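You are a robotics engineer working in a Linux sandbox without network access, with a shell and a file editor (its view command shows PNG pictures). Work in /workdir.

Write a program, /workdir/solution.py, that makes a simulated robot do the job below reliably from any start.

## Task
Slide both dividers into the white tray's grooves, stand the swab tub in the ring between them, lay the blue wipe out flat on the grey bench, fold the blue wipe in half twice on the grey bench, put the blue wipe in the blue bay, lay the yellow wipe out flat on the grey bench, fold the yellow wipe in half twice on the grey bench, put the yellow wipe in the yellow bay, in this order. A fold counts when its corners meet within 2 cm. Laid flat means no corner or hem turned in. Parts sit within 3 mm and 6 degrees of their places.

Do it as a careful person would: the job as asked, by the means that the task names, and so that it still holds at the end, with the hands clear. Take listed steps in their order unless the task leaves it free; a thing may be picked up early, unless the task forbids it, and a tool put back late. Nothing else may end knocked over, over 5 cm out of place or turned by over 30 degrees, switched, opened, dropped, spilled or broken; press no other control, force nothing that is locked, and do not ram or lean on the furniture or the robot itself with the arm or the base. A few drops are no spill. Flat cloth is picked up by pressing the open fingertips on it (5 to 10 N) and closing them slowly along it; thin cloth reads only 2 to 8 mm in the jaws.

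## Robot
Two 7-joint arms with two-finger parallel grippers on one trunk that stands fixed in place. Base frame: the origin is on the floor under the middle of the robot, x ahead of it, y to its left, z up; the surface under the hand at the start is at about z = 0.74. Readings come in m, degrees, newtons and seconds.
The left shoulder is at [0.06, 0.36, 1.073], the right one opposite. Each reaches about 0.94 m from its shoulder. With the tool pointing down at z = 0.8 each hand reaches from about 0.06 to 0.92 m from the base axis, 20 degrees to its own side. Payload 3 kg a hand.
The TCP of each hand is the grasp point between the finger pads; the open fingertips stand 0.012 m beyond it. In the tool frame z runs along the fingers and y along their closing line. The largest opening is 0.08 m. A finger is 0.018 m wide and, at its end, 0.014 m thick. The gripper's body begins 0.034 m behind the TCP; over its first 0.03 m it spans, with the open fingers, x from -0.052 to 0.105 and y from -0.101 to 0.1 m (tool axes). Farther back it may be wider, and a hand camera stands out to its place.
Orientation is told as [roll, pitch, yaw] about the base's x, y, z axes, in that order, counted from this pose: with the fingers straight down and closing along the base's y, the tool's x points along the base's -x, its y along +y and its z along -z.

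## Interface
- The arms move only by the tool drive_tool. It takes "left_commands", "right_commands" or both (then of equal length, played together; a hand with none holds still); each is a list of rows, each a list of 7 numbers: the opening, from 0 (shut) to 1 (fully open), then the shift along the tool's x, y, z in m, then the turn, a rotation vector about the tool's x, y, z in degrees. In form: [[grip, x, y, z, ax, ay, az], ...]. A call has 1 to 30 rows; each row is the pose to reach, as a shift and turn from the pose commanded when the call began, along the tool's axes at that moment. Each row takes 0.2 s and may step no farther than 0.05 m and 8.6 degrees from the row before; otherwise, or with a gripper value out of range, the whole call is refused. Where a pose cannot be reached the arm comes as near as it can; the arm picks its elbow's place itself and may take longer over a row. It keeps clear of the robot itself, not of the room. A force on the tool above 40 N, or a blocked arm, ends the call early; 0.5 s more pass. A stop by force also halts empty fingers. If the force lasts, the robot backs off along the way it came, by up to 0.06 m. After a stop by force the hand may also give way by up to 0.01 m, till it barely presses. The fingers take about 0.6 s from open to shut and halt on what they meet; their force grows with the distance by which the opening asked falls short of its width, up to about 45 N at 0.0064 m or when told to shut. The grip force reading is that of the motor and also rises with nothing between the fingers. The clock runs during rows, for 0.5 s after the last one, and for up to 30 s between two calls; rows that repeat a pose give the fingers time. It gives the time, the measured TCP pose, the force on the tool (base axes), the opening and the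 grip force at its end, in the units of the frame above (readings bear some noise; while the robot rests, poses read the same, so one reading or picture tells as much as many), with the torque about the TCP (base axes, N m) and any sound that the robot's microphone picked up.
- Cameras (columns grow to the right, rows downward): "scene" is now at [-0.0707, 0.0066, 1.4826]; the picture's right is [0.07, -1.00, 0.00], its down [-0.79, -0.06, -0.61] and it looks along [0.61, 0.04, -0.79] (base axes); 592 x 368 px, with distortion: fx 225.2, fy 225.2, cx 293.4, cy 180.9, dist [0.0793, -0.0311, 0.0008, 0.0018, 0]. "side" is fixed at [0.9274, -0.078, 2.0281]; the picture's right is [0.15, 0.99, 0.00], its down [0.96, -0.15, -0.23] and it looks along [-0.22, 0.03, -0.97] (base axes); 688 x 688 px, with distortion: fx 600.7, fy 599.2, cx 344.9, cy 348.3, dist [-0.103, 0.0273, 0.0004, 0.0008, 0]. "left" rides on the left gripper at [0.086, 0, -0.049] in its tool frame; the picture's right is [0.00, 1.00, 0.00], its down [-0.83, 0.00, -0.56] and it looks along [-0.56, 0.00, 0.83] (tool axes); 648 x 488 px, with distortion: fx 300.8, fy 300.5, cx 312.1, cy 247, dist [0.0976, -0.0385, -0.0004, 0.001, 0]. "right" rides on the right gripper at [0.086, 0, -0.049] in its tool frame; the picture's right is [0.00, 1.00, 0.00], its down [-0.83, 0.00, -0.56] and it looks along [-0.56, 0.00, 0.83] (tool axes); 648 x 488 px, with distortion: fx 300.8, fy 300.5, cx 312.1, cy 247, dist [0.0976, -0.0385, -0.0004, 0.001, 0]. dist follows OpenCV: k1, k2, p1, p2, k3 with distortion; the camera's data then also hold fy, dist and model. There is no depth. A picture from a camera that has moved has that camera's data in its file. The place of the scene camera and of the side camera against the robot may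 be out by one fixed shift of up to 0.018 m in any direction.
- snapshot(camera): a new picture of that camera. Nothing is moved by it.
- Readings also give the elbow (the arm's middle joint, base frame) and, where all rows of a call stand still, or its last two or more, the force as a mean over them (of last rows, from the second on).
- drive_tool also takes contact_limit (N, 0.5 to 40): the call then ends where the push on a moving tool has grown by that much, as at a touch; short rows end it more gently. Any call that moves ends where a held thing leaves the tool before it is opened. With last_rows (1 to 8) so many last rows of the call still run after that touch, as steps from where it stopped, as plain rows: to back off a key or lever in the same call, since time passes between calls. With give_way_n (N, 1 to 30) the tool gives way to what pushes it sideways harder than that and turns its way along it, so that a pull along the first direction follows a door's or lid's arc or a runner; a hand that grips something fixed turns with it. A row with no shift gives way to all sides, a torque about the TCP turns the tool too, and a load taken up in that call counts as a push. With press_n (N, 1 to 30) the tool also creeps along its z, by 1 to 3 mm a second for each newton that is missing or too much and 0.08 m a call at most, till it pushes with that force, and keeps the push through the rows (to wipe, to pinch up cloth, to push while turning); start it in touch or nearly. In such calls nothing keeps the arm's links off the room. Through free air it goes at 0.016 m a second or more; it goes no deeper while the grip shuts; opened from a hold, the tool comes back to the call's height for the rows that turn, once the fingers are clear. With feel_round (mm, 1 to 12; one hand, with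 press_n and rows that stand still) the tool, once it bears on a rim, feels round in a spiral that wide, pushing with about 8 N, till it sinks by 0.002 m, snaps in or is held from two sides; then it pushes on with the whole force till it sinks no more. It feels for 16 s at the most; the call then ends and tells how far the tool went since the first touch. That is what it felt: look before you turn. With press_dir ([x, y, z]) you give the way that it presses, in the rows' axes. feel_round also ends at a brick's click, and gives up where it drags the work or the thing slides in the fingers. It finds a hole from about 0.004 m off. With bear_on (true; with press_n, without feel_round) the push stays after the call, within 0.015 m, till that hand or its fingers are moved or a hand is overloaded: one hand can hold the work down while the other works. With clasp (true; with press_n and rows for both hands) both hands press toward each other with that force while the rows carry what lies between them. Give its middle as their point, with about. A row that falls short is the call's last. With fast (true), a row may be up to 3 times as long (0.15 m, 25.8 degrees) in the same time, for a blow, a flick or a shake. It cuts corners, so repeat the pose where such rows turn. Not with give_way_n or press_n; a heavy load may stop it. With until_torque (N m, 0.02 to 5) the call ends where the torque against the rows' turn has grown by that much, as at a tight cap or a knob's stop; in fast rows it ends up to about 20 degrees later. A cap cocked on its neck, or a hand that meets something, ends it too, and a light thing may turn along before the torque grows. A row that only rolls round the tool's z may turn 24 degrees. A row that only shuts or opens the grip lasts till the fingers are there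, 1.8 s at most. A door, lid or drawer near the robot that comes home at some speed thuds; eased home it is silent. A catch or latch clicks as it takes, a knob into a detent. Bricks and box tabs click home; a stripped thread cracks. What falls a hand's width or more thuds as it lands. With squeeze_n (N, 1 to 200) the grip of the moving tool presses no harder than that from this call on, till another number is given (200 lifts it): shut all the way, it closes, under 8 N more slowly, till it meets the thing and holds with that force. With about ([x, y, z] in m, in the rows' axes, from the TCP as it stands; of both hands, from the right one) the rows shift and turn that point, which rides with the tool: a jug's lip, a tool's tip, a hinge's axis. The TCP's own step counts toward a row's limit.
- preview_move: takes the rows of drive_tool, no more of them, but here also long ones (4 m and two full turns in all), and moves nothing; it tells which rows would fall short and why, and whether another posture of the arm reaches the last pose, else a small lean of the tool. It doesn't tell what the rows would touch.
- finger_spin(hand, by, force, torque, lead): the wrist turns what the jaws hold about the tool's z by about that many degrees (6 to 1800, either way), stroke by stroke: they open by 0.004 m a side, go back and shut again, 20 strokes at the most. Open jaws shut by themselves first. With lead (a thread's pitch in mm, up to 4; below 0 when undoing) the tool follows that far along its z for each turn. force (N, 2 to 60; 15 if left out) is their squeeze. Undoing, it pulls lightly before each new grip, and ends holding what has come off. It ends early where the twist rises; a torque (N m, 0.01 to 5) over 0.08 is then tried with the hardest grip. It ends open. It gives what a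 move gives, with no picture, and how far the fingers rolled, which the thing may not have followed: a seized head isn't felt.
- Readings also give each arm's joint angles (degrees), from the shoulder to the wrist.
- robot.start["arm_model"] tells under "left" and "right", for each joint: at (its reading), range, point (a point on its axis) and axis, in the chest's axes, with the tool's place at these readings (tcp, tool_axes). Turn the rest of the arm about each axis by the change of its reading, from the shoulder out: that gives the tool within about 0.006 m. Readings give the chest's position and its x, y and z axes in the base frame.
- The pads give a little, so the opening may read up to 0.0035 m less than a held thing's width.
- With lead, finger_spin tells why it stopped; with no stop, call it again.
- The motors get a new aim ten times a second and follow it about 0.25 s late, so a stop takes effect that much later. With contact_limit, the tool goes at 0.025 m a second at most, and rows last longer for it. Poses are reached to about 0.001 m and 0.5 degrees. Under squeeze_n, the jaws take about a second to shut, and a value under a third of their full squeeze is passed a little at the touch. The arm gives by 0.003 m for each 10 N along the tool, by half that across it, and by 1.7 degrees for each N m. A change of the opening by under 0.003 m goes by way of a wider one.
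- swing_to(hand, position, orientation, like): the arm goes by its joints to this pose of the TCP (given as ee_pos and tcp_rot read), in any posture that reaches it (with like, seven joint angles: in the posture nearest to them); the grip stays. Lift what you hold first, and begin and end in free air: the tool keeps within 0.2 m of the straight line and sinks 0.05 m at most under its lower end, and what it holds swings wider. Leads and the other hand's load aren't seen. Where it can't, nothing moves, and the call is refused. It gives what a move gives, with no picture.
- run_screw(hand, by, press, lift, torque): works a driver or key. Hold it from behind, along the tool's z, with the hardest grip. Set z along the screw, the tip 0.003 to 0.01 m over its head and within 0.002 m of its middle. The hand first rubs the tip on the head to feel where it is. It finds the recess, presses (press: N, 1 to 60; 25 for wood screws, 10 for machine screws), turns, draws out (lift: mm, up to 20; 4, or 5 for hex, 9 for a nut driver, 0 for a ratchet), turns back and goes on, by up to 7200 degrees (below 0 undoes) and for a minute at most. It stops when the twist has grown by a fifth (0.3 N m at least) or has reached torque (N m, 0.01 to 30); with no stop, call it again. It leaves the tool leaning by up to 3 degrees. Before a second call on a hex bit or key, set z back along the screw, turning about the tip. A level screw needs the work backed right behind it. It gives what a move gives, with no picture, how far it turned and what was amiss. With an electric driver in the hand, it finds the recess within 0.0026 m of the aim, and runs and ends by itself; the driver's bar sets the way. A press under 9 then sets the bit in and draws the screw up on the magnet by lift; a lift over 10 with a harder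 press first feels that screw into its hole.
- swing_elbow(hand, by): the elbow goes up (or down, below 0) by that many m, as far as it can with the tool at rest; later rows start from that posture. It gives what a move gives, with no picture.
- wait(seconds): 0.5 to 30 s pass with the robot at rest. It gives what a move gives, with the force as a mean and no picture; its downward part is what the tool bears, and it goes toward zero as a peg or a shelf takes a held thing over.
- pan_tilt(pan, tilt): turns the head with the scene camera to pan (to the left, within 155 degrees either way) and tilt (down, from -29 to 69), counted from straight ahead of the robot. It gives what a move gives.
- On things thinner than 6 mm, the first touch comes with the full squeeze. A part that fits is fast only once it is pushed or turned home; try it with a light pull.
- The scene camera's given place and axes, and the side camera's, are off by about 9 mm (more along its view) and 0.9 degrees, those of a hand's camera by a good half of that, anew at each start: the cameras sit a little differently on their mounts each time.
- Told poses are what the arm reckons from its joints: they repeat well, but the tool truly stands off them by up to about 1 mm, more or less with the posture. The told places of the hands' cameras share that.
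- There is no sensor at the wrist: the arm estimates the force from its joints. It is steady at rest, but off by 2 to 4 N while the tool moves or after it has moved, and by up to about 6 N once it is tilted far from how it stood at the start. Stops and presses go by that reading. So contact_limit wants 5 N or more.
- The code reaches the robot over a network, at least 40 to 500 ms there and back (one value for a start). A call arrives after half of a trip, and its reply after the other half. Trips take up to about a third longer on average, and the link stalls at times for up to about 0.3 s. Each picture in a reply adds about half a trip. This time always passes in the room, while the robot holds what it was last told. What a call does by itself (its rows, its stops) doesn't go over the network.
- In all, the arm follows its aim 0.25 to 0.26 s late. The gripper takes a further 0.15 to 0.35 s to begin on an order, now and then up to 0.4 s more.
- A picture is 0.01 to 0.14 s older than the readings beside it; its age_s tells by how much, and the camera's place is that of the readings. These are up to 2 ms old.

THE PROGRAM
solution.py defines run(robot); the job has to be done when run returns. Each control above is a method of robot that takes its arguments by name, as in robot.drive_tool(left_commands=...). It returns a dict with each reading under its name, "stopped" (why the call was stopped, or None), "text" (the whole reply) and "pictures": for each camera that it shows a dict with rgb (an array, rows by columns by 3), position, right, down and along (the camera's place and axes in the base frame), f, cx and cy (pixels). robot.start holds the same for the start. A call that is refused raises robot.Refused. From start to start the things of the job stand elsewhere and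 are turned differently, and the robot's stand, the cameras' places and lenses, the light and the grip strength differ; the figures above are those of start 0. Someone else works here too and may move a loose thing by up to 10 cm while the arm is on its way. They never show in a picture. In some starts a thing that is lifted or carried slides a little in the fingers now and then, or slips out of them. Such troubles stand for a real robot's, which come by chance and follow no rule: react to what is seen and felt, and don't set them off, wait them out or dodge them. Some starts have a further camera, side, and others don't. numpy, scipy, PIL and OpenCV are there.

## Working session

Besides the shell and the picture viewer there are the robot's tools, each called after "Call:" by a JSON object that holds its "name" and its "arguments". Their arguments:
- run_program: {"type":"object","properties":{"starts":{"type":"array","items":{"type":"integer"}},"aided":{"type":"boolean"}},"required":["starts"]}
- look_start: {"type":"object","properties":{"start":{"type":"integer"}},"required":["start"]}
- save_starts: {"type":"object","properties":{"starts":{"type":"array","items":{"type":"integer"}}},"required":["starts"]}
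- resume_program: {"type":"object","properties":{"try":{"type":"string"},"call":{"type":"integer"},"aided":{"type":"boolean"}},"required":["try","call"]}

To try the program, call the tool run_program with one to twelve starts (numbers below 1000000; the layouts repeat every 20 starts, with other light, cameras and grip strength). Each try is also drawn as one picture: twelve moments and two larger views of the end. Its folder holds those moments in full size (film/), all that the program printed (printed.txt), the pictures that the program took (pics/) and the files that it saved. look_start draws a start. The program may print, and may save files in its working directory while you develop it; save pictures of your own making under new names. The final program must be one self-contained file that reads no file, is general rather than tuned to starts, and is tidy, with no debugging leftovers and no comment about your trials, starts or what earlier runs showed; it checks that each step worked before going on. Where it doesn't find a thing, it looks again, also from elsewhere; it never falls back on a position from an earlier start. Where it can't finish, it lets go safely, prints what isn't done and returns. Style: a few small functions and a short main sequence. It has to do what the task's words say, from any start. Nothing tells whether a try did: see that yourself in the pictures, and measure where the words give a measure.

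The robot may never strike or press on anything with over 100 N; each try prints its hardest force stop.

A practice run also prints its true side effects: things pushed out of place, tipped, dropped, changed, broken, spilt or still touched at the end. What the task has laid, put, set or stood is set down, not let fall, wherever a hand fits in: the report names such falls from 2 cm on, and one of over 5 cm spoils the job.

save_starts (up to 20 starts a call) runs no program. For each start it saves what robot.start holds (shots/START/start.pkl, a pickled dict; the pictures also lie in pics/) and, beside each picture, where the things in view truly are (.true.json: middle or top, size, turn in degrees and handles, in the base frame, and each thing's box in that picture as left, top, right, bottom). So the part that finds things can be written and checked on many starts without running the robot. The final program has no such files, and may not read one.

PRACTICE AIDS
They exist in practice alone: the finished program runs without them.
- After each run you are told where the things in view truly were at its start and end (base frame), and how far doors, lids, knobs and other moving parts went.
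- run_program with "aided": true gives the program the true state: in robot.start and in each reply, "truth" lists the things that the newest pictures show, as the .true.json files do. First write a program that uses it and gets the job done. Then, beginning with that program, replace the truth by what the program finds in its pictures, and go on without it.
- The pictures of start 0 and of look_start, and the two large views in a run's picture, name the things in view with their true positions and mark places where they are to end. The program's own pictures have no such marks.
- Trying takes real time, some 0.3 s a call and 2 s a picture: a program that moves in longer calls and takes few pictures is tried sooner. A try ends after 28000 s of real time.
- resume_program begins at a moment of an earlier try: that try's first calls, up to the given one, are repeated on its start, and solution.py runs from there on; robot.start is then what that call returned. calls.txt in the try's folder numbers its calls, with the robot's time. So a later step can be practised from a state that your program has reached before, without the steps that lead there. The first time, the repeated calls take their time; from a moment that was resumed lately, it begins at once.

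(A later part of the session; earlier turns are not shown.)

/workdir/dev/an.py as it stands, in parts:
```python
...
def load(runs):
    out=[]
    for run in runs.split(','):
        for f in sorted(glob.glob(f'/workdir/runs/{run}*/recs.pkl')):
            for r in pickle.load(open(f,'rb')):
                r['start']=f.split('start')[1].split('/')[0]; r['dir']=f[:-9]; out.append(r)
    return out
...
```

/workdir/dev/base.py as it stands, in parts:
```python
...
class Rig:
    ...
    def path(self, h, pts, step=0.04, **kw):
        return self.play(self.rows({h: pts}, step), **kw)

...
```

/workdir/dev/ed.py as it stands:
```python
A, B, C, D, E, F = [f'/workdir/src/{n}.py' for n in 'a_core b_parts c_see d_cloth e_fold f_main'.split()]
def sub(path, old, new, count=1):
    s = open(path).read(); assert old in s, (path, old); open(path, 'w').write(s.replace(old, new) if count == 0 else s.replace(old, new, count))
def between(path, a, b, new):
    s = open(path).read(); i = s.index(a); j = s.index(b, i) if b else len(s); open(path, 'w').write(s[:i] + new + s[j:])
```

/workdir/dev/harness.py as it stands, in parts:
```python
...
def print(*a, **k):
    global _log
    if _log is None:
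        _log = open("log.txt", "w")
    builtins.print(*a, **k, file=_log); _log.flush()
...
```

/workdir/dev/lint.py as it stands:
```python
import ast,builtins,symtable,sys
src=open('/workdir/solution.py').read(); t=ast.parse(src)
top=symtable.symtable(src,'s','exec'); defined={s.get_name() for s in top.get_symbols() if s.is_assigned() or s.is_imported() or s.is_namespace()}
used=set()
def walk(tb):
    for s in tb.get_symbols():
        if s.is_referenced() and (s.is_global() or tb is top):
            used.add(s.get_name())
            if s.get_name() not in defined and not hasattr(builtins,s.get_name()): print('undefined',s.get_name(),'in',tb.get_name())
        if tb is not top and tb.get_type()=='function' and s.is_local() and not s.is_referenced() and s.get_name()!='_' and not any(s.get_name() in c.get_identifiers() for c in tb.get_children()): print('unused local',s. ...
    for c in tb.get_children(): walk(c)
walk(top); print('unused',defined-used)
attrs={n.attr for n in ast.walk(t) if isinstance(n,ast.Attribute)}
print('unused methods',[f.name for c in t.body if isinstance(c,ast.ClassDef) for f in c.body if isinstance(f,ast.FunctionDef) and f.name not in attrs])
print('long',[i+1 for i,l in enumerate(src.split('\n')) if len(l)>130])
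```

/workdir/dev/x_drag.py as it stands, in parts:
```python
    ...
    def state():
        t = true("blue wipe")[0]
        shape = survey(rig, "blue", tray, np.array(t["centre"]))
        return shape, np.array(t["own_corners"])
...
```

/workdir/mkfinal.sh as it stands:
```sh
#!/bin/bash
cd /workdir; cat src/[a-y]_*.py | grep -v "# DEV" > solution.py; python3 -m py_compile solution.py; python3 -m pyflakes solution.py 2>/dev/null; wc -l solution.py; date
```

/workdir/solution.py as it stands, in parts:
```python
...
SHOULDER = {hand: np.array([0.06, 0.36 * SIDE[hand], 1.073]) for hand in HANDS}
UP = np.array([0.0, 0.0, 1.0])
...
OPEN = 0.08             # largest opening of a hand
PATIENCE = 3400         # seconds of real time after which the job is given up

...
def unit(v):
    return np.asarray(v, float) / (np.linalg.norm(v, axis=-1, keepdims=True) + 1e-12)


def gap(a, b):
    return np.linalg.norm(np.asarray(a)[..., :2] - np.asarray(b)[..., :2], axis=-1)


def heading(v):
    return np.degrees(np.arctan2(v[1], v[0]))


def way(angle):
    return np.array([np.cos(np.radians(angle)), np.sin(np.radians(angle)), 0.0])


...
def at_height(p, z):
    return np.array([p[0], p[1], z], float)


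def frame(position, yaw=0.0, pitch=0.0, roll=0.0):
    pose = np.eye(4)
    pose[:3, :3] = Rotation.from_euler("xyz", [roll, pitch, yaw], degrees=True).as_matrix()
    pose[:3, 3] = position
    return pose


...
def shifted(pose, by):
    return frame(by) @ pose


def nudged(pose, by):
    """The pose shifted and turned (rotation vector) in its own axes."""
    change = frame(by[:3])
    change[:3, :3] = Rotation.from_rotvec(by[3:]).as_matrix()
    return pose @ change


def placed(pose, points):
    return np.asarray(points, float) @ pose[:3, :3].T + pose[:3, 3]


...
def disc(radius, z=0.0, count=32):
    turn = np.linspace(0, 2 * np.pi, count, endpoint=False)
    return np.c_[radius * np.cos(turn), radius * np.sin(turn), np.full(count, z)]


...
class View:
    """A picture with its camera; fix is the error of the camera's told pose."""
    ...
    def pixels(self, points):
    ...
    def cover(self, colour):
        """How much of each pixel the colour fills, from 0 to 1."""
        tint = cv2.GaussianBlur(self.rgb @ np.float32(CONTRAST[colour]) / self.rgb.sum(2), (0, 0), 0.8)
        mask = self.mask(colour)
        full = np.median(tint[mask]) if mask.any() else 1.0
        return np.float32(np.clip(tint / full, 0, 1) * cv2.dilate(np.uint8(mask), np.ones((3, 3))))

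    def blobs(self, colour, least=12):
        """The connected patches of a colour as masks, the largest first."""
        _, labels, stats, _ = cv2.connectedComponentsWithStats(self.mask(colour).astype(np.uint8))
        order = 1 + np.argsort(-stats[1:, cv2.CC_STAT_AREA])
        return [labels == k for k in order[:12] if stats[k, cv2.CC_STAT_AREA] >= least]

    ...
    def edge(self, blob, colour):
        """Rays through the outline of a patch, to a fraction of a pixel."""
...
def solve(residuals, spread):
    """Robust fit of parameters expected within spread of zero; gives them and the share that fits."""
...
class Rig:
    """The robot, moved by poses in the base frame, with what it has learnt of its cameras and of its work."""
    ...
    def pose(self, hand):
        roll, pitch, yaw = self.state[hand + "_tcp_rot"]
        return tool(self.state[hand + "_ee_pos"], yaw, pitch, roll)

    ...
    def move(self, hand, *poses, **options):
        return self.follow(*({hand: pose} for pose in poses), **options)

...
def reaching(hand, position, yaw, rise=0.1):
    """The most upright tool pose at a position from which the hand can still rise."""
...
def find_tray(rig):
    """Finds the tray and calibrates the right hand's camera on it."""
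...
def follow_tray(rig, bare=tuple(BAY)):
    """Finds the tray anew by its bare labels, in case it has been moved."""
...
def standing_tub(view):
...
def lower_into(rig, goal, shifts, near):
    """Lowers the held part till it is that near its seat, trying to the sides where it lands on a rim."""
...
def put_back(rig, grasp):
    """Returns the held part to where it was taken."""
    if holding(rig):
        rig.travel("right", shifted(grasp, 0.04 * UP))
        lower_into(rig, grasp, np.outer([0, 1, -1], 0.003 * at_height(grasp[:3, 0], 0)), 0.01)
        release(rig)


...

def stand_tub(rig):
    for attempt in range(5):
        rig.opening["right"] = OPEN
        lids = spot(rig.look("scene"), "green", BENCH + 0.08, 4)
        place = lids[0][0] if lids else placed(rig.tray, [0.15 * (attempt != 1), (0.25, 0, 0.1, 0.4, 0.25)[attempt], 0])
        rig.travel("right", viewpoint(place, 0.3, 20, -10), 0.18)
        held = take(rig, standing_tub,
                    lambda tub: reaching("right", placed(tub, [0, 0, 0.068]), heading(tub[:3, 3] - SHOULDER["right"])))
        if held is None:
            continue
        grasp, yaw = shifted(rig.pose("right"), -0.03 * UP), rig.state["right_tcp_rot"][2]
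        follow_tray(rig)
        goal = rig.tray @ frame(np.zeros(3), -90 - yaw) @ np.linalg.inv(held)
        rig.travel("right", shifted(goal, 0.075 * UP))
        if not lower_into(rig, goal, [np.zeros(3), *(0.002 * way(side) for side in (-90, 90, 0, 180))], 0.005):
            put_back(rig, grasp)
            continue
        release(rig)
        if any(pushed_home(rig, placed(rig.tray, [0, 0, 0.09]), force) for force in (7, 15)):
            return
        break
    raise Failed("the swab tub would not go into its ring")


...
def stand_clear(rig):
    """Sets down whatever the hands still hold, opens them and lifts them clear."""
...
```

View /workdir/v/a.png

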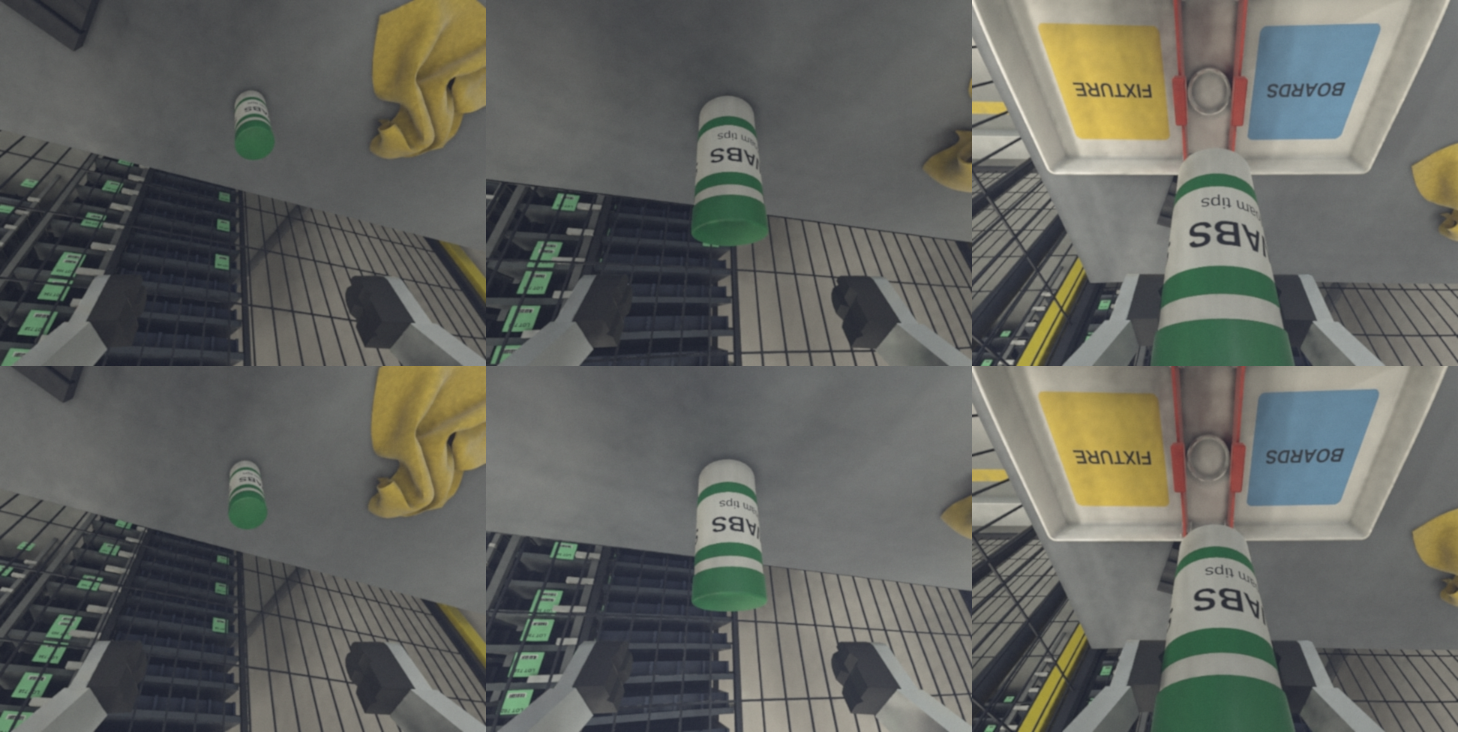

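```bash
cd /workdir; cat /tmp/t52.txt; grep -n "^LID\|^def reaching" -A12 solution.py | head -50; sed -n '/^class View/,/^def solve/p' solution.py | head -110; cat > dev/t53.py <<'E'
import sys,glob,json,os,cv2,numpy as np
sys.path.insert(0,'/workdir'); import final_v2 as S
np.set_printoptions(precision=4,suppress=True)
T={326:(0.868,-0.104),332:(0.89,-0.102),323:(0.788,-0.166),320:(0.794,-0.056)}
ims=[]
for st in T:
    fs=sorted(glob.glob(f'/workdir/runs/076_start{st}/pics/*.png'),key=lambda f:int(os.path.basename(f).split('_')[0]))[4:]
    def V(f,fix=np.zeros(6)): return S.View(dict(json.load(open(f[:-3]+'json')),rgb=cv2.imread(f)[...,::-1]),fix)
    class R:
        fix={}; i=0
        def travel(s,*a): pass
        def look(s,c): s.i+=1; return V(fs[s.i-1])
    r=R(); S.find_tray(r); print(st,'fix',r.fix['right'].round(5).tolist(),'tray',r.tray[:3,3].round(5).tolist(),S.heading(r.tray[:3,0]))
    k=[i for i,f in enumerate(fs) if 'scene' in f][1]
    for f in fs[k+1:k+(8 if st==326 else 4)]:
        if 'right' not in f: continue
        v=V(f,r.fix['right']); p=S.standing_tub(v)
        print('  ',os.path.basename(f),'cam',v.pose[:3,3],v.pose[:3,2],None if p is None else (p[:2,3]-T[st])*1000)
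    ims+= [cv2.resize(cv2.imread(f),(405,305)) for f in fs[k+2:k+4]]
cv2.imwrite('/workdir/v/a.png',np.vstack([np.hstack(ims[0::2]),np.hstack(ims[1::2])]))
E
timeout 60 python3 dev/t53.py
```

```text
320 
    42 46 58 94 94 101 103 52 52 [0.059] 27 28 30 41 43 42 43 38 39 54 98 98 99 100 99 98 99 99 99 100 99 99 99 97 98 100 100 100 81 78 79
321 
    52 73 99 51 51 [-0.003] 27 51 54 72 89 100 88 99 81 100 100 98 100 101 49 49 49 47 45 86 97 98 82 99 99 93 99 51 51 [0.057] 27 52 53 61 76 91 99 80 80 90 99
329 
    32 33 50 90 94 96 97 49 49 [-0.034] [-0.038] BAY[0.021 sh0.251 bl1.9] 
    77 91 97 97 49 49 [0.131] 26 41 44 60 95 66 72 94 93 95 49 49 [0.047] 26 55 79 79 84 94 95 96 46 46 46 91 96 66 96 95 93 96 49 49 [0.009] 25
335 
    41 59 96 96 98 98 50 51 [0.010] 27 58 68 71 61 96 99 83 99 101 48 48 48 60 94 94 100 98 99 101 51 51 [-0.002] [-0.002] BAY[0.062 sh0.276 bl0.9] 
    80 97 100 51 51 [0.006] [0.009] BAY[0.118 sh0.291 bl16.7] 28 60 70 97 98 66 99 99 97 99 100
307:def reaching(hand, position, yaw, rise=0.1):
308-    """The most upright tool pose at a position from which the hand can still rise."""
309-    for lean in range(0, 55, 5):
310-        pose = tool(position, yaw, -lean)
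311-        if max(stretch(hand, pose), stretch(hand, shifted(pose, rise * UP))) < 0.69 + lean / 2000:
312-            break
313-    return pose
314-
315-
316-def overlook(hand, target, distance):
317-    """The steepest pose in reach that shows the target in the part of the picture that the fingers leave free."""
318-    for pitch in np.arange(np.interp(gap(target, SHOULDER[hand]), (0.36, 0.48), (40, 20)), -35, -5):
319-        pose = viewpoint(target, distance, heading(target - SHOULDER[hand]), pitch, 22)
--
334:LID = [np.r_[disc(0.021, 0.074), disc(0.021, 0.09)]]
335-ASIDE = {"left": tool((0.52, 0.33, 0.85), -30), "right": tool((0.46, -0.36, 0.82), 10)}
336-ON_BENCH = np.array([0.02, 0.02, 1e-5, 1e-5, 1e-5, 0.3])    # how a standing thing may differ from a guess
337-
338-
339-def over_bench(point):
340-    return 0.2 < point[0] < 1.03 and abs(point[1]) < 0.7
341-
342-
343-def spot(view, colour, z, least=12):
344-    """The patches of a colour over the bench, each with its middle."""
345-    found = [(view.middle(blob, z), blob) for blob in view.blobs(colour, least)]
346-    return [(middle, blob) for middle, blob in found if over_bench(middle)]
class View:
    """A picture with its camera; fix is the error of the camera's told pose."""

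    def __init__(self, picture, fix):
        self.lens = np.array([[picture["f"], 0, picture["cx"]],
                              [0, picture.get("fy", picture["f"]), picture["cy"]], [0, 0, 1.0]])
        self.dist = np.asarray(picture.get("dist", np.zeros(5)), float)
        self.told = frame(picture["position"])
        axes = np.array([picture["right"], picture["down"], picture["along"]], float).T
        self.told[:3, :3] = Rotation.from_matrix(axes).as_matrix()
        self.pose = nudged(self.told, fix)
        rgb = np.asarray(picture["rgb"], np.float32) + 8
        ratios = (rgb / rgb[..., 1:2])[::4, ::4].reshape(-1, 3)
        greys = ratios[np.ptp(ratios, axis=1) < 0.25]
        self.rgb = rgb / np.median(greys if len(greys) else ratios, axis=0)

    def rays(self, pixels):
        flat = cv2.undistortPointsIter(np.asarray(pixels, float).reshape(-1, 1, 2), self.lens,
                                       self.dist, None, None, (3, 30, 1e-6))[:, 0]
        return np.c_[flat, np.ones(len(flat))]

    def on_plane(self, pixels, z):
        eye, ways = self.pose[:3, 3], self.rays(pixels) @ self.pose[:3, :3].T
        return eye + ways * ((z - eye[2]) / np.minimum(ways[:, 2:], -0.05))

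    def pixels(self, points):
        seen = placed(np.linalg.inv(self.pose), points)
        x, y = np.moveaxis(seen[..., :2] / np.maximum(seen[..., 2:], 1e-3), -1, 0)
        k1, k2, p1, p2, k3 = self.dist
        r = np.minimum(x * x + y * y, 2.5)
        bend = 1 + r * (k1 + r * (k2 + r * k3))
        bent = np.stack([x * bend + 2 * p1 * x * y + p2 * (r + 2 * x * x),
                         y * bend + 2 * p2 * x * y + p1 * (r + 2 * y * y)], -1)
        return bent * np.diag(self.lens)[:2] + self.lens[:2, 2]

    def mask(self, colour):
        light = np.log(cv2.GaussianBlur(self.rgb, (0, 0), 0.8))
        red, blue = light[..., 0] - light[..., 1], light[..., 2] - light[..., 1]
        return {"blue": (blue - red > 0.18) & (blue > 0.02) & (red < -0.04),
                "yellow": (blue < -0.2) & (red > -0.04) & (red < -blue),
                "red": red - np.abs(blue) > 0.22,
                "green": (red < -0.22) & (blue < -0.1)}[colour]

    def cover(self, colour):
        """How much of each pixel the colour fills, from 0 to 1."""
        tint = cv2.GaussianBlur(self.rgb @ np.float32(CONTRAST[colour]) / self.rgb.sum(2), (0, 0), 0.8)
        mask = self.mask(colour)
        full = np.median(tint[mask]) if mask.any() else 1.0
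        return np.float32(np.clip(tint / full, 0, 1) * cv2.dilate(np.uint8(mask), np.ones((3, 3))))

    def blobs(self, colour, least=12):
        """The connected patches of a colour as masks, the largest first."""
        _, labels, stats, _ = cv2.connectedComponentsWithStats(self.mask(colour).astype(np.uint8))
        order = 1 + np.argsort(-stats[1:, cv2.CC_STAT_AREA])
        return [labels == k for k in order[:12] if stats[k, cv2.CC_STAT_AREA] >= least]

    def middle(self, blob, z):
        return self.on_plane(np.argwhere(blob).mean(0)[::-1], z)[0]

    def area(self, blob, z):
        return cv2.contourArea(np.float32(self.on_plane(outline(blob), z)[:, :2]))

    def edge(self, blob, colour):
        """Rays through the outline of a patch, to a fraction of a pixel."""
        rim = outline(blob)
        along = unit(np.roll(rim, -3, 0) - np.roll(rim, 3, 0))
        outward = np.c_[-along[:, 1], along[:, 0]]
        probes = (rim[:, None] + np.linspace(-3, 3, 25)[:, None] * outward[:, None]).astype(np.float32)
        profile = cv2.remap(self.rgb @ np.float32(CONTRAST[colour]), probes, None, cv2.INTER_LINEAR)
        profile -= profile[:, -3:].mean(1, keepdims=True)
        step = np.maximum(profile[:, :3].mean(1), 1e-3)
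        offset = np.clip(profile / step[:, None], 0, 1).sum(1) / 4 - 3.125
        keep = (rim > 4).all(1) & (rim < np.array(blob.shape[::-1]) - 5).all(1) & (step > np.median(step) / 2)
        return self.rays(rim + offset[:, None] * outward)[keep][::2]


def outline(mask):
    contours = cv2.findContours(mask.astype(np.uint8), cv2.RETR_EXTERNAL, cv2.CHAIN_APPROX_NONE)[0]
    return max(contours, key=cv2.contourArea)[:, 0].astype(float)


def misfit(camera, rays, solids):
    """By how many pixels each ray passes outside the silhouette of convex solids."""
    gaps = []
    for solid in solids:
        seen = placed(np.linalg.inv(camera), solid)
        sides = ConvexHull(seen[:, :2] / np.maximum(seen[:, 2:], 0.01), qhull_options="QJ").equations
        gaps.append((rays @ sides.T).max(1))
    return 300 * np.min(gaps, axis=0)


def solve(residuals, spread):
326 fix [-0.00692, -0.00113, 0.00748, 0.00459, 0.00797, -0.0049] tray [0.63915, -0.29924, 0.74354] 0.45255067908380725
   062_right.png cam [ 0.7504 -0.1721  1.0276] [ 0.6488  0.2444 -0.7206] [ 0.3416 -0.643 ]
   065_right.png cam [ 0.7558 -0.1469  0.869 ] [ 0.8144  0.2666 -0.5154] [ 1.7407 -0.3023]
   071_right.png cam [ 0.5803 -0.3067  1.028 ] [ 0.5588  0.0126 -0.8292] None
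   094_right.png cam [ 0.7582 -0.1638  1.029 ] [ 0.6502  0.2476 -0.7183] [16.7345  4.051 ]
   096_right.png cam [ 0.7658 -0.1438  0.858 ] [ 0.8529  0.2759 -0.4433] [17.6125  4.0859]
   103_right.png cam [ 0.5792 -0.3035  1.0288] [ 0.5582  0.004  -0.8297] None
332 fix [-0.00248, 0.00589, -0.00667, -0.00847, 0.00257, 0.00573] tray [0.63992, -0.29908, 0.74294] -0.003354677894448029
   062_right.png cam [ 0.7276 -0.1738  1.0427] [ 0.6591  0.2391 -0.713 ] [ 1.2633 -0.7182]
   065_right.png cam [ 0.7639 -0.145   0.8713] [ 0.8644  0.2672 -0.4259] [ 1.8749 -0.5282]
   071_right.png cam [ 0.5796 -0.3026  1.044 ] [ 0.5685  0.008  -0.8226] None
323 fix [-0.00116, -0.00242, 0.00047, -0.01184, -0.0002, 0.00607] tray [0.64081, -0.29802, 0.74334] 0.04833461358119963
   062_right.png cam [ 0.6146 -0.2613  1.0329] [ 0.6631  0.2417 -0.7084] [2.818  0.5016]
   065_right.png cam [ 0.7071 -0.1895  0.9192] [ 0.5527  0.1421 -0.8212] [ 2.5848 -0.1972]
   071_right.png cam [ 0.5772 -0.3007  1.0323] [ 0.573   0.0018 -0.8195] None
320 fix [-0.00159, 0.00364, 0.00139, 0.00026, 0.00624, -0.00699] tray [0.63884, -0.29794, 0.74193] 0.302059684776185
   061_right.png cam [ 0.622  -0.1201  1.0363] [ 0.6515  0.2468 -0.7174] [-0.2632  0.4131]
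   064_right.png cam [ 0.7082 -0.0918  0.9136] [ 0.5806  0.2472 -0.7758] [-1.0691  0.1172]
   070_right.png cam [ 0.5776 -0.3021  1.0326] [ 0.5646  0.0115 -0.8253] None
```

View /workdir/v/a.png

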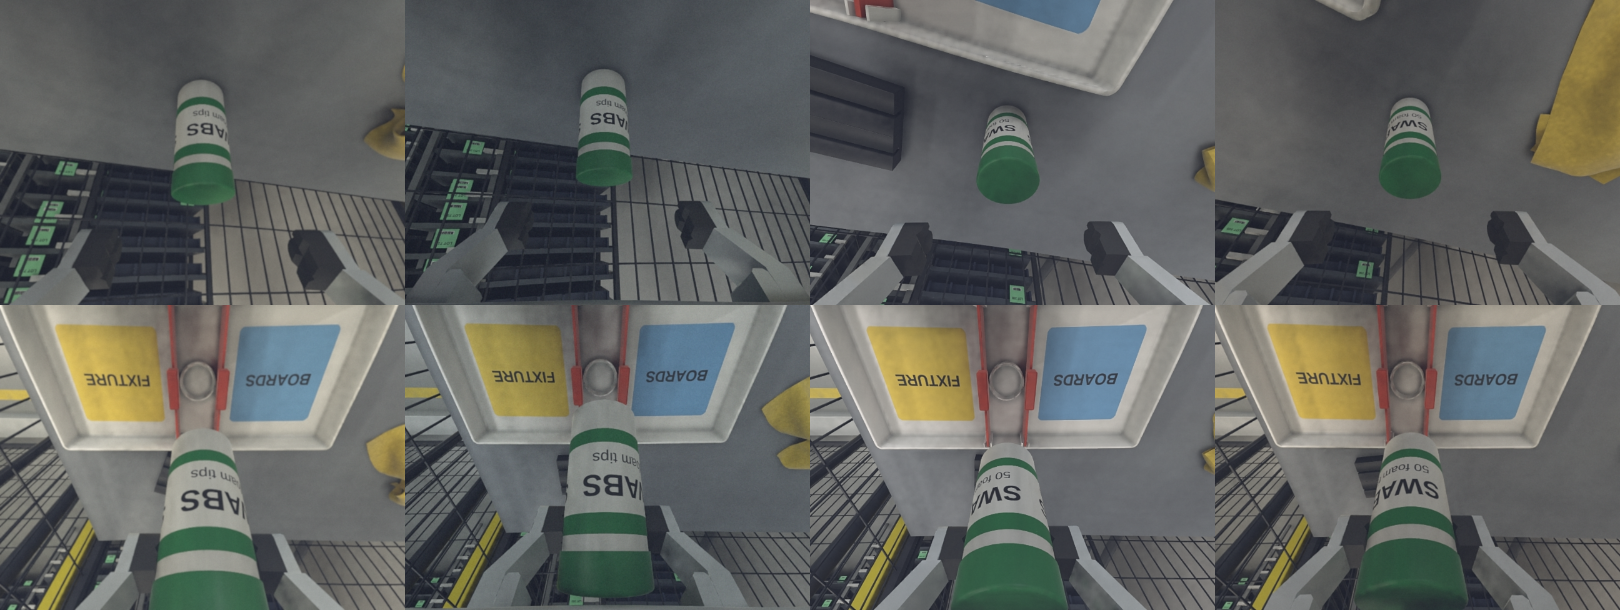

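```bash
cd /workdir; tail -2 /tmp/t52.txt; cp -r src src_v16; sed -n '/^def solve/,/^# ----/p;/^def nudged/,/^$/p;/^def viewpoint/,/^$/p' solution.py; sed -n 10,32p solution.py; cd dev; cat > e99.py <<'E'
from ed import *
import glob
P=[f for f in glob.glob('/workdir/src/*.py') if 'def stand_tub' in open(f).read()][0]
sub(P,'LID = [np.r_[disc(0.021, 0.074), disc(0.021, 0.09)]]\n','''TUB_RADIUS = 0.021
LID = [np.r_[disc(TUB_RADIUS, 0.074), disc(TUB_RADIUS, 0.09)]]
BANDS = (0.016, 0.025, 0.056, 0.065, 0.074, 0.09)           # heights of the edges of the tub's green bands
''')
sub(P,'def stand_tub(rig):','''def band_misfit(camera, rays):
    """By about how many pixels each ray misses the outline of the green bands; the camera is in the tub's frame."""
    eye, ways = camera[:3, 3], rays @ camera[:3, :3].T
    ways /= np.linalg.norm(ways[:, :2], axis=1, keepdims=True)
    along, aside = -ways[:, :2] @ eye[:2], np.abs(ways[:, :2] @ [eye[1], -eye[0]])
    height = eye[2] + ways[:, 2] * (along - np.sqrt(np.maximum(TUB_RADIUS ** 2 - aside ** 2, 0)))
    beside = aside - TUB_RADIUS
    return 2000 * np.minimum(np.abs(height[:, None] - BANDS).min(1) + np.maximum(beside, 0), np.abs(beside))


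def tub_in_hand(rig, held):
    """Sees anew how the tub sits in the fingers, between which it may have slid or swung."""
    view = rig.look("right")
    rays = [view.edge(blob, "green") for blob in view.blobs("green", 800)[:3]]
    if not rays:
        return held
    camera, rays, best = np.linalg.inv(rig.pose("right")) @ view.pose, np.concatenate(rays), 0.55
    for guess in [nudged(np.eye(4), np.array([0, 0, 0, 0, swing, 0])) @ held for swing in np.arange(-0.48, 0.5, 0.08)]:
        spread = np.array([0.004, 0.001, 0.004, 0.01, 0.15, 0.01])
        x, share = solve(lambda x: band_misfit(np.linalg.inv(nudged(np.eye(4), x) @ guess) @ camera, rays), spread)
        if share > best:
            held, best = nudged(np.eye(4), x) @ guess, share
    rig.best = best  # DEV
    return held


def seat_tub(rig, ring, held):
    """Lowers the held tub into the ring; tells whether it went in, and how it sits in the fingers."""
    for least_tilt in (0.07, 0.0):
        rig.travel("right", shifted(ring, 0.075 * UP) @ np.linalg.inv(held))
        seen = tub_in_hand(rig, held)
        print("tub", gap(seen[:3, 2], held[:3, 2]), (seen - held)[:3, 2:].T.round(4))  # DEV
        if np.linalg.norm((seen - held)[:3, 2]) >= least_tilt or np.linalg.norm((seen - held)[:3, 3]) > 0.006:
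            held = seen
            rig.move("right", shifted(ring, 0.075 * UP) @ np.linalg.inv(held), step=0.012)
        if lower_into(rig, ring @ np.linalg.inv(held), [np.zeros(3), *(0.002 * way(side) for side in (-90, 90, 0, 180))], 0.005):
            return True, held
    return False, held


def stand_tub(rig):''')
sub(P,'''        grasp, yaw = shifted(rig.pose("right"), -0.03 * UP), rig.state["right_tcp_rot"][2]
        follow_tray(rig)
        goal = rig.tray @ frame(np.zeros(3), -90 - yaw) @ np.linalg.inv(held)
        rig.travel("right", shifted(goal, 0.075 * UP))
        if not lower_into(rig, goal, [np.zeros(3), *(0.002 * way(side) for side in (-90, 90, 0, 180))], 0.005):
            put_back(rig, grasp)
''','''        stood, yaw = shifted(rig.pose("right"), -0.03 * UP) @ held, rig.state["right_tcp_rot"][2]
        follow_tray(rig)
        seated, held = seat_tub(rig, rig.tray @ frame(np.zeros(3), -90 - yaw), held)
        if not seated:
            put_back(rig, stood @ np.linalg.inv(held))
''')
sub(A,'PATIENCE = 3400  ','PATIENCE = 25000 ')
E
PYTHONPATH=. python3 e99.py; cd ..; ./mkfinal.sh; cat > dev/t54.py <<'E'
import sys,glob,json,os,cv2,pickle,numpy as np
sys.path.insert(0,'/workdir'); import solution as S
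np.set_printoptions(precision=4,suppress=True)
data=[];H=[]
for d in sorted(glob.glob('/workdir/runs/076_*'))+sorted(glob.glob('/workdir/runs/075_*')):
    st=int(d[-3:]); al=sorted(glob.glob(d+'/pics/*.png'),key=lambda f:int(os.path.basename(f).split('_')[0])); fs=[f for f in al if '/000_' not in f]
    def V(f,fix=np.zeros(6)): return S.View(dict(json.load(open(f[:-3]+'json')),rgb=cv2.imread(f)[...,::-1]),fix)
    class R:
        fix={}; i=0
        def travel(s,*a): pass
        def look(s,c): s.i+=1; return V(fs[s.i-1])
    r=R(); S.find_tray(r)
    sc=[i for i,f in enumerate(fs) if 'scene' in f]
    for k in sc[1:3 if st==326 else 2]:
        h,v=V(fs[k+2],r.fix['right']),V(fs[k+3],r.fix['right']); p=S.standing_tub(h)
        if p is None or v.pose[2,3]<1.0: print('skip',st); continue
        g=S.reaching("right", S.placed(p, [0, 0, 0.068]), S.heading(p[:3, 3] - S.SHOULDER["right"]))
        data.append((st,v,np.linalg.inv(g)@p))
        z=np.arange(0,0.088,0.0002); f=S.unit(S.at_height(h.pose[:3,3]-p[:3,3],0))*0.021
        c=cv2.remap(h.cover('green'),np.float32([h.pixels(p[:3,3]+f+z[:,None]*S.UP)]),None,cv2.INTER_LINEAR)[0]>0.5
        e=z[1:][c[1:]!=c[:-1]]
        if len(e)==5:H.append(e)
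print(len(H),np.median(H,0),np.std(H,0))
pickle.dump((data,np.median(H,0)),open('/tmp/tub.pkl','wb'))
E
timeout 80 python3 dev/t54.py
```

```text
337 
    41 49 65 97 99 101 51 51 [-0.010] [-0.010] BAY[0.204 sh0.275 bl2.0] 27 43 56 81 81 99 97 96 99 100 50 50 [0.171] 25 26 43 85 85 96 97 99 83 83 84 76 81 83 83 84 99 97 98 51 51 [0.162] 27 49 90 86 97 96 98
def nudged(pose, by):
    """The pose shifted and turned (rotation vector) in its own axes."""
    change = frame(by[:3])
    change[:3, :3] = Rotation.from_rotvec(by[3:]).as_matrix()
    return pose @ change

def solve(residuals, spread):
    """Robust fit of parameters expected within spread of zero; gives them and the share that fits."""
    spread = np.asarray(spread, float)
    x = np.ones(len(spread))
    for scale in (8.0, 2.0, 0.7):
        x = least_squares(lambda x: np.r_[residuals((x - 1) * spread), x - 1], x, loss="cauchy",
                          f_scale=scale, diff_step=1e-4, max_nfev=15, ftol=1e-4).x
    return (x - 1) * spread, np.mean(np.abs(residuals((x - 1) * spread)) < 1.5)


# ---------------------------------------------------------------- the robot
def viewpoint(target, distance, yaw, pitch, slant=34):
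    """The tool pose whose camera sees the target from that far, at a slant to the fingers."""
    return tool(target, yaw, pitch) @ frame([-0.086, 0, 0.049], 0, -slant) @ frame([0, 0, -distance], 0, slant)

from scipy.spatial import ConvexHull
from scipy.spatial.transform import Rotation

HANDS = ("left", "right")
SIDE = {"left": 1, "right": -1}
SHOULDER = {hand: np.array([0.06, 0.36 * SIDE[hand], 1.073]) for hand in HANDS}
UP = np.array([0.0, 0.0, 1.0])
BENCH = 0.74            # height of the bench top
FINGERTIP = 0.012       # fingertips beyond the TCP
OPEN = 0.08             # largest opening of a hand
PATIENCE = 3400         # seconds of real time after which the job is given up


class Failed(Exception):
    """A step that could not be done."""


# ---------------------------------------------------------------- geometry

def unit(v):
    return np.asarray(v, float) / (np.linalg.norm(v, axis=-1, keepdims=True) + 1e-12)


1264 solution.py
21 [0.0188 0.0256 0.0604 0.068  0.074 ] [0.0007 0.0005 0.0003 0.0003 0.0001]
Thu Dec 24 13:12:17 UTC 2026
```

```bash
cd /workdir; sed -i 's/^BANDS = (0.016, 0.025, 0.056, 0.065, 0.074, 0.09)    /BANDS = (0.0188, 0.0256, 0.0604, 0.068, 0.074, 0.09) /' src/*.py; sed -i 's/^BANDS = .*/BANDS = (0.0188, 0.0256, 0.0604, 0.068, 0.074, 0.09)/' solution.py; sed 's/^            held, best = nudged(np.eye(4), x) @ guess, share/&; rig.best = best/' solution.py > /tmp/soltest.py; ./mkfinal.sh; cat > dev/t55.py <<'E'
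import sys,pickle,time,numpy as np
sys.path[:0]=['/workdir','/tmp']; import soltest as S
np.set_printoptions(precision=1,suppress=True)
data,_=pickle.load(open('/tmp/tub.pkl','rb'))
M=S.frame([0.086,0,-0.049]); a=np.radians(34); M[:3,:3]=np.array([[0,1,0],[-np.cos(a),0,-np.sin(a)],[-np.sin(a),0,np.cos(a)]]).T
for st,v,held in data:
    class R:
        best=0
        def look(s,c): return v
        def pose(s,h): return v.told@np.linalg.inv(M)
    r=R(); t=time.time(); seen=S.tub_in_hand(r,held)
    print(st,'share %.2f'%r.best,'tilt %.1f'%np.degrees(np.linalg.norm((seen-held)[:3,2])),'base',(np.linalg.inv(held)@seen)[:3,3]*1000,'t %.1f'%(time.time()-t),flush=True)
E
timeout 70 python3 dev/t55.py; sed -n '/^class Rig/,/^def stretch/p' solution.py
```

```text
1264 solution.py
320 share 0.96 tilt 1.5 base [ 0.8  0.2 -1.1] t 0.2
321 share 0.98 tilt 0.9 base [-1.1 -0.7 -0.2] t 0.2
323 share 0.98 tilt 0.7 base [-1.6 -0.2  0.3] t 0.2
324 share 0.92 tilt 1.1 base [ 1.2  0.2 -1.3] t 0.3
326 share 0.98 tilt 12.0 base [13.8  3.   1.5] t 0.2
326 share 0.98 tilt 22.7 base [26.8  7.2  5.3] t 0.2
328 share 0.95 tilt 1.9 base [-4.1 -2.6  2.7] t 0.2
329 share 0.96 tilt 0.6 base [-1.  -1.2  1.1] t 0.2
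332 share 0.81 tilt 2.6 base [-1.9 -0.9  0.5] t 0.2
335 share 0.98 tilt 0.8 base [ 0.5 -0.6 -2.2] t 0.2
337 share 0.98 tilt 0.9 base [-0.9 -0.4 -0.1] t 0.2
302 share 0.89 tilt 0.7 base [-0.4 -1.1  2.1] t 0.2
305 share 0.92 tilt 0.7 base [-1.3  0.2  1.7] t 0.2
307 share 0.94 tilt 0.7 base [-0.5 -0.5  0.6] t 0.2
310 share 0.98 tilt 1.4 base [-0.5 -0.1 -0.8] t 0.2
311 share 0.98 tilt 1.1 base [ 0.1 -0.2  0.2] t 0.2
313 share 0.98 tilt 1.0 base [ 0.3 -0.6 -1.1] t 0.2
314 share 0.97 tilt 1.0 base [-1.3 -1.   0.6] t 0.2
316 share 0.84 tilt 2.1 base [-0.3 -0.6  0.2] t 0.2
318 share 0.98 tilt 1.2 base [-1.5  1.1 -1.2] t 0.2
319 share 0.98 tilt 0.7 base [-0.5 -0.3  0.2] t 0.2
class Rig:
    """The robot, moved by poses in the base frame, with what it has learnt of its cameras and of its work."""

    def __init__(self, robot):
        self.robot = robot
        self.state = robot.start
        self.fix = {camera: np.zeros(6) for camera in HANDS + ("scene",)}
        self.tray = None
        self.creased = False                    # whether the wipe in work has old creases to be allowed for
        self.flipped, self.turned = False, 0.0  # what has been done to it since it got them
        self.deadline = time.time() + PATIENCE
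        self.opening = {hand: min(self.width(hand), OPEN) for hand in HANDS}

    def pose(self, hand):
        roll, pitch, yaw = self.state[hand + "_tcp_rot"]
        return tool(self.state[hand + "_ee_pos"], yaw, pitch, roll)

    def place(self, hand):
        return self.pose(hand)[:3, 3]

    def width(self, hand):
        return self.state[hand + "_gripper_width"]

    def look(self, camera):
        return View(self.robot.snapshot(camera=camera)["pictures"][camera], self.fix[camera])

    def follow(self, *stations, step=0.04, **options):
        """Leads the hands through stations, each a pose for every hand; gives why it stopped early, if it did."""
        marks = {hand: np.array([coordinates(hand, pose) for pose in [self.pose(hand), *(s[hand] for s in stations)]])
                 for hand in stations[0]}
        legs = np.abs(np.diff(list(marks.values()), axis=1))
        counts = np.maximum(np.linalg.norm(legs[..., :3], axis=2) / step, legs[..., 3:].sum(2) / 8.4)
        ends = np.r_[0, np.cumsum(np.maximum(1, np.ceil(counts.max(0))))]
        rows = {hand: [tool(c[:3], *c[3:]) for c in
                       np.transpose([np.interp(np.arange(ends[-1] + 1), ends, m) for m in marks[hand].T])]
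                for hand in marks}
        for first in range(0, int(ends[-1]), 30):
            commands = {hand + "_commands": [row(self.opening[hand], poses[first], pose)
                                             for pose in poses[first + 1:first + 31]]
                        for hand, poses in rows.items()}
            self.state = self.robot.drive_tool(**commands, **options)
            if self.state["stopped"]:
                break
        return self.state["stopped"]

    def move(self, hand, *poses, **options):
        return self.follow(*({hand: pose} for pose in poses), **options)

    def grip(self, hands, opening, rows=1, **options):
        """Brings the fingers of the hands to an opening, over so many rows."""
        commands = {}
        for hand in hands:
            widths = np.linspace(self.opening[hand], opening, rows + 1)[1:]
            commands[hand + "_commands"] = [row(width, np.eye(4), np.eye(4)) for width in widths]
            self.opening[hand] = opening
        self.state = self.robot.drive_tool(**commands, **options)

    def gather(self, hands, step, rise=0.0):
        """Shuts the fingers slowly and without pauses, rising toward the end; gives why it stopped early, if it did."""
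        rows, commands = max(2, int(max(map(self.width, hands)) / step)), {}
        for hand in hands:
            pose, widths = self.pose(hand), np.linspace(self.width(hand), 0, rows + 1)
            shifts = [[0, 0.0002 * (k % 2), np.interp(width, (0.017, 0.029), (rise, 0))] for k, width in enumerate(widths)]
            commands[hand + "_commands"] = [row(width, pose, shifted(pose, by)) for width, by in zip(widths, shifts)][1:]
            self.opening[hand] = 0.0
        self.state = self.robot.drive_tool(**commands)
        return self.state["stopped"]

    def repose(self, hand, posture):
        """Swings the arm into the posture nearest to the given joint angles, its tool staying where it is."""
        x, y, z, yaw, pitch, roll = coordinates(hand, self.pose(hand)).tolist()
        with suppress(self.robot.Refused):
            self.state = self.robot.swing_to(hand=hand, position=[x, y, z], orientation=[roll, pitch, yaw], like=list(posture))

    def travel(self, hand, pose, clear=0.15):
        """Goes to a pose by way of a height that is clear of the things on the bench."""
        ends = [self.pose(hand), pose]
        over = [shifted(end, UP * max(0.0, BENCH + clear - end[2, 3])) for end in ends]
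        stopped = self.move(hand, *over, pose)
        return not stopped and np.linalg.norm(self.place(hand) - pose[:3, 3]) < 0.006


def coordinates(hand, pose):
    """Position, yaw, pitch and roll of a tool pose, the yaw within the wrist's range."""
    roll, pitch, yaw = Rotation.from_matrix((pose @ FINGERS_DOWN)[:3, :3]).as_euler("xyz", degrees=True)
    middle = -55 * SIDE[hand]
    return np.r_[pose[:3, 3], middle + wrap(yaw - middle), pitch, roll]


def row(opening, start, pose):
    change = np.linalg.inv(start) @ pose
    turn = Rotation.from_matrix(change[:3, :3]).as_rotvec(degrees=True)
    return np.r_[np.clip(opening / OPEN, 0, 1), change[:3, 3], turn].tolist()


def viewpoint(target, distance, yaw, pitch, slant=34):
    """The tool pose whose camera sees the target from that far, at a slant to the fingers."""
    return tool(target, yaw, pitch) @ frame([-0.086, 0, 0.049], 0, -slant) @ frame([0, 0, -distance], 0, slant)


def stretch(hand, pose):
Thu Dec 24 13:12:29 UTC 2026
```

```bash
cd /workdir; python3 dev/lint.py | grep -v "unused local"; grep -n "^PATIENCE\|^BANDS\|^TUB_R" solution.py; cp solution.py final_v3.py; sed -n 46,49p runs/076_start326/calls.txt; cat >> solution.py <<'E'


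def run(robot):
    global tub_in_hand
    plain = tub_in_hand

    def tub_in_hand(rig, held):
        seen = plain(rig, held)
        print("tilt", np.degrees(np.linalg.norm((seen - held)[:3, 2])), (np.linalg.inv(held) @ seen)[:3, 3])
        return seen
    rig = Rig(robot)
    rig.fix["right"] = np.array([-0.00692, -0.00113, 0.00748, 0.00459, 0.00797, -0.0049])
    rig.tray = frame([0.63915, -0.29924, 0.74354], 0.45255)
    try:
        stand_tub(rig)
        print("seated")
    except Failed as problem:
        print(problem)
    stand_clear(rig)
E
(sleep 600; cp /workdir/final_v3.py /workdir/solution.py) >/dev/null 2>&1 &
echo $! > /tmp/restore.pid
```

```text
unused {'run'}
unused methods ['__init__', '__init__', '__init__']
long []
20:PATIENCE = 25000        # seconds of real time after which the job is given up
334:TUB_RADIUS = 0.021
336:BANDS = (0.0188, 0.0256, 0.0604, 0.068, 0.074, 0.09)        # heights of the edges of the tub's green bands
46 70.1 s drive_tool
47 71.2 s drive_tool
48 71.3 s snapshot
49 75.6 s drive_tool
```

Call:
{"name": "resume_program", "arguments": {"try": "076_start326", "call": 47}}

```text
start 326: the program ran to its end; ended at 105 s after 21 calls; force stops 0; side effects: none; picture: runs/077_start326/film.png
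truly, at the start (base frame, m): red divider middle [0.793, -0.316, 0.774], turned -111.0 degrees; red divider middle [0.834, -0.333, 0.774], turned -111.0 degrees; swab tub middle [0.868, -0.104, 0.785], turned -23.0 degrees; blue wipe middle [0.686, 0.41, 0.756], its own corners [[0.636, 0.464, 0.741], [0.609, 0.399, 0.741], [0.679, 0.289, 0.742], [0.781, 0.454, 0.745]], 35% lying open; grey bench top [0.62, 0.052, 0.74], turned -90.0 degrees; blue bay top [0.64, -0.187, 0.744], turned 180.0 degrees; yellow wipe middle [0.79, 0.093, 0.756], its own corners [[0.83, 0.067, 0.741], [0.836, 0.187, 0.741], [0.764, 0.175, 0.745], [0.741, -0.019, 0.745]], 37% lying open; yellow bay top [0.64, -0.409, 0.744], turned 180.0 degrees; white tray middle [0.64, -0.298, 0.762], turned 180.0 degrees; black slotted rest middle [0.813, -0.325, 0.75], turned -111.0 degrees
truly, at the end (base frame, m): red divider middle [0.639, -0.328, 0.772], turned 180.0 degrees; red divider middle [0.64, -0.27, 0.772], turned 180.0 degrees; swab tub middle [0.64, -0.298, 0.789], turned -130.0 degrees; blue wipe middle [0.686, 0.41, 0.756], its own corners [[0.636, 0.464, 0.741], [0.609, 0.399, 0.741], [0.679, 0.289, 0.742], [0.781, 0.454, 0.745]], 35% lying open; grey bench top [0.62, 0.052, 0.74], turned -90.0 degrees; blue bay top [0.64, -0.188, 0.744], turned 180.0 degrees; yellow wipe middle [0.79, 0.093, 0.756], its own corners [[0.83, 0.067, 0.741], [0.836, 0.187, 0.741], [0.764, 0.175, 0.745], [0.741, -0.019, 0.745]], 37% lying open; yellow bay top [0.64, -0.41, 0.744], turned 180.0 degrees; white tray middle [0.64, -0.299, 0.762], turned 180.0 degrees; black slotted rest middle [0.813, -0.324, 0.75], turned -111.0 degrees
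tilt 10.369182277563771 [0.01155511 0.00179657 0.00100904]
seated
```

```bash
cd /workdir; kill $(cat /tmp/restore.pid) 2>/dev/null; cp solution.py dev/resume_tub.py; cp final_v3.py solution.py
```

```text
(no output)
```

```bash
cd /workdir; sed -n '/^def lay_flat/,/^# ----/p' solution.py; grep -n "deadline" solution.py; python3 - <<'E'
import numpy as np
C={'323b':[[0.711,-0.132,0.748],[0.71,-0.136,0.755],[0.71,-0.13,0.75],[0.71,-0.13,0.748]],'323y':[[0.703,-0.47,0.754],[0.709,-0.467,0.751],[0.71,-0.469,0.749],[0.708,-0.473,0.745]],
'324b':[[0.706,-0.135,0.755],[0.712,-0.136,0.748],[0.708,-0.132,0.749],[0.704,-0.132,0.753]],'324y':[[0.702,-0.474,0.755],[0.705,-0.472,0.751],[0.704,-0.476,0.747],[0.7,-0.477,0.745]],
'328b':[[0.707,-0.13,0.755],[0.707,-0.125,0.751],[0.709,-0.125,0.749],[0.711,-0.128,0.745]],'328y':[[0.708,-0.473,0.756],[0.716,-0.467,0.756],[0.716,-0.467,0.746],[0.713,-0.471,0.745]],
'332b':[[0.71,-0.124,0.746],[0.707,-0.126,0.755],[0.706,-0.12,0.749],[0.709,-0.122,0.75]],'332y':[[0.702,-0.476,0.754],[0.706,-0.472,0.75],[0.708,-0.47,0.746],[0.704,-0.475,0.745]]}
for k,c in C.items():
    c=np.array(c); print(k, round(1000*np.linalg.norm(c[:,None]-c,axis=2).max(),1))
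E
```

```text
def lay_flat(rig, colour, place):
    """Brings the wipe to the work place and opens it there, square to the robot; gives its shape.
    One that has been folded before is turned over, so that its creases help the new folds."""
    shape = survey(rig, colour, place)
    before, stalls, strokes, pulls = shape.share, 0, 0, 0
    for _ in range(45):
        if gap(shape.middle, WORK) > 0.15:
            fetch(rig, shape)
            before = 0
        elif is_even(shape, 0, 0.005 * min(strokes, 4)):
            turn, before = squaring_turn(rig, shape), 0
            if rig.creased and not rig.flipped:
                spread(rig, shape, max(shape.hems(), key=lambda holds: holds[:, 0].sum()))
            elif abs(turn) > 50:
                scrape(rig, shape, 180 - turn)
                rig.creased = False
            elif abs(turn) > 11 or gap(shape.middle, WORK) > 0.035:
                slide(rig, shape.middle, turn)
            elif skew(shape)[1] > 0.003 + 0.001 * pulls:
                square_up(rig, *skew(shape))
                pulls += 1
            else:
                return shape
        elif 1 - shape.share < 0.9 * (1 - before):
            scrape(rig, shape, shape.lack())
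            before = shape.share
        elif shape.share > 0.93 and stalls % 2:
            stroke(rig, shape)
            stalls, strokes = stalls + 1, strokes + 1
        elif shape.share > 0.8 and stalls % 5 < 4 or not shape.hems():
            scrape(rig, shape, 90 + wrap(shape.lack(), 90))
            before, stalls = shape.share, stalls + 1
        else:
            hems = shape.hems()
            spread(rig, shape, hems[(0, 0, 1, 0, 2)[stalls % 5] % len(hems)])
            before, stalls = min(shape.share, 0.55), stalls + 1
        shape = survey(rig, colour)
    raise Failed(f"the {colour} wipe would not lie flat")


# ---------------------------------------------------------------- folding and stowing a wipe
210:        self.deadline = time.time() + PATIENCE
821:    if time.time() > rig.deadline:
323b 9.2
323y 10.7
324b 10.2
324y 10.6
328b 11.0
328y 14.1
332b 9.7
332y 11.7
```

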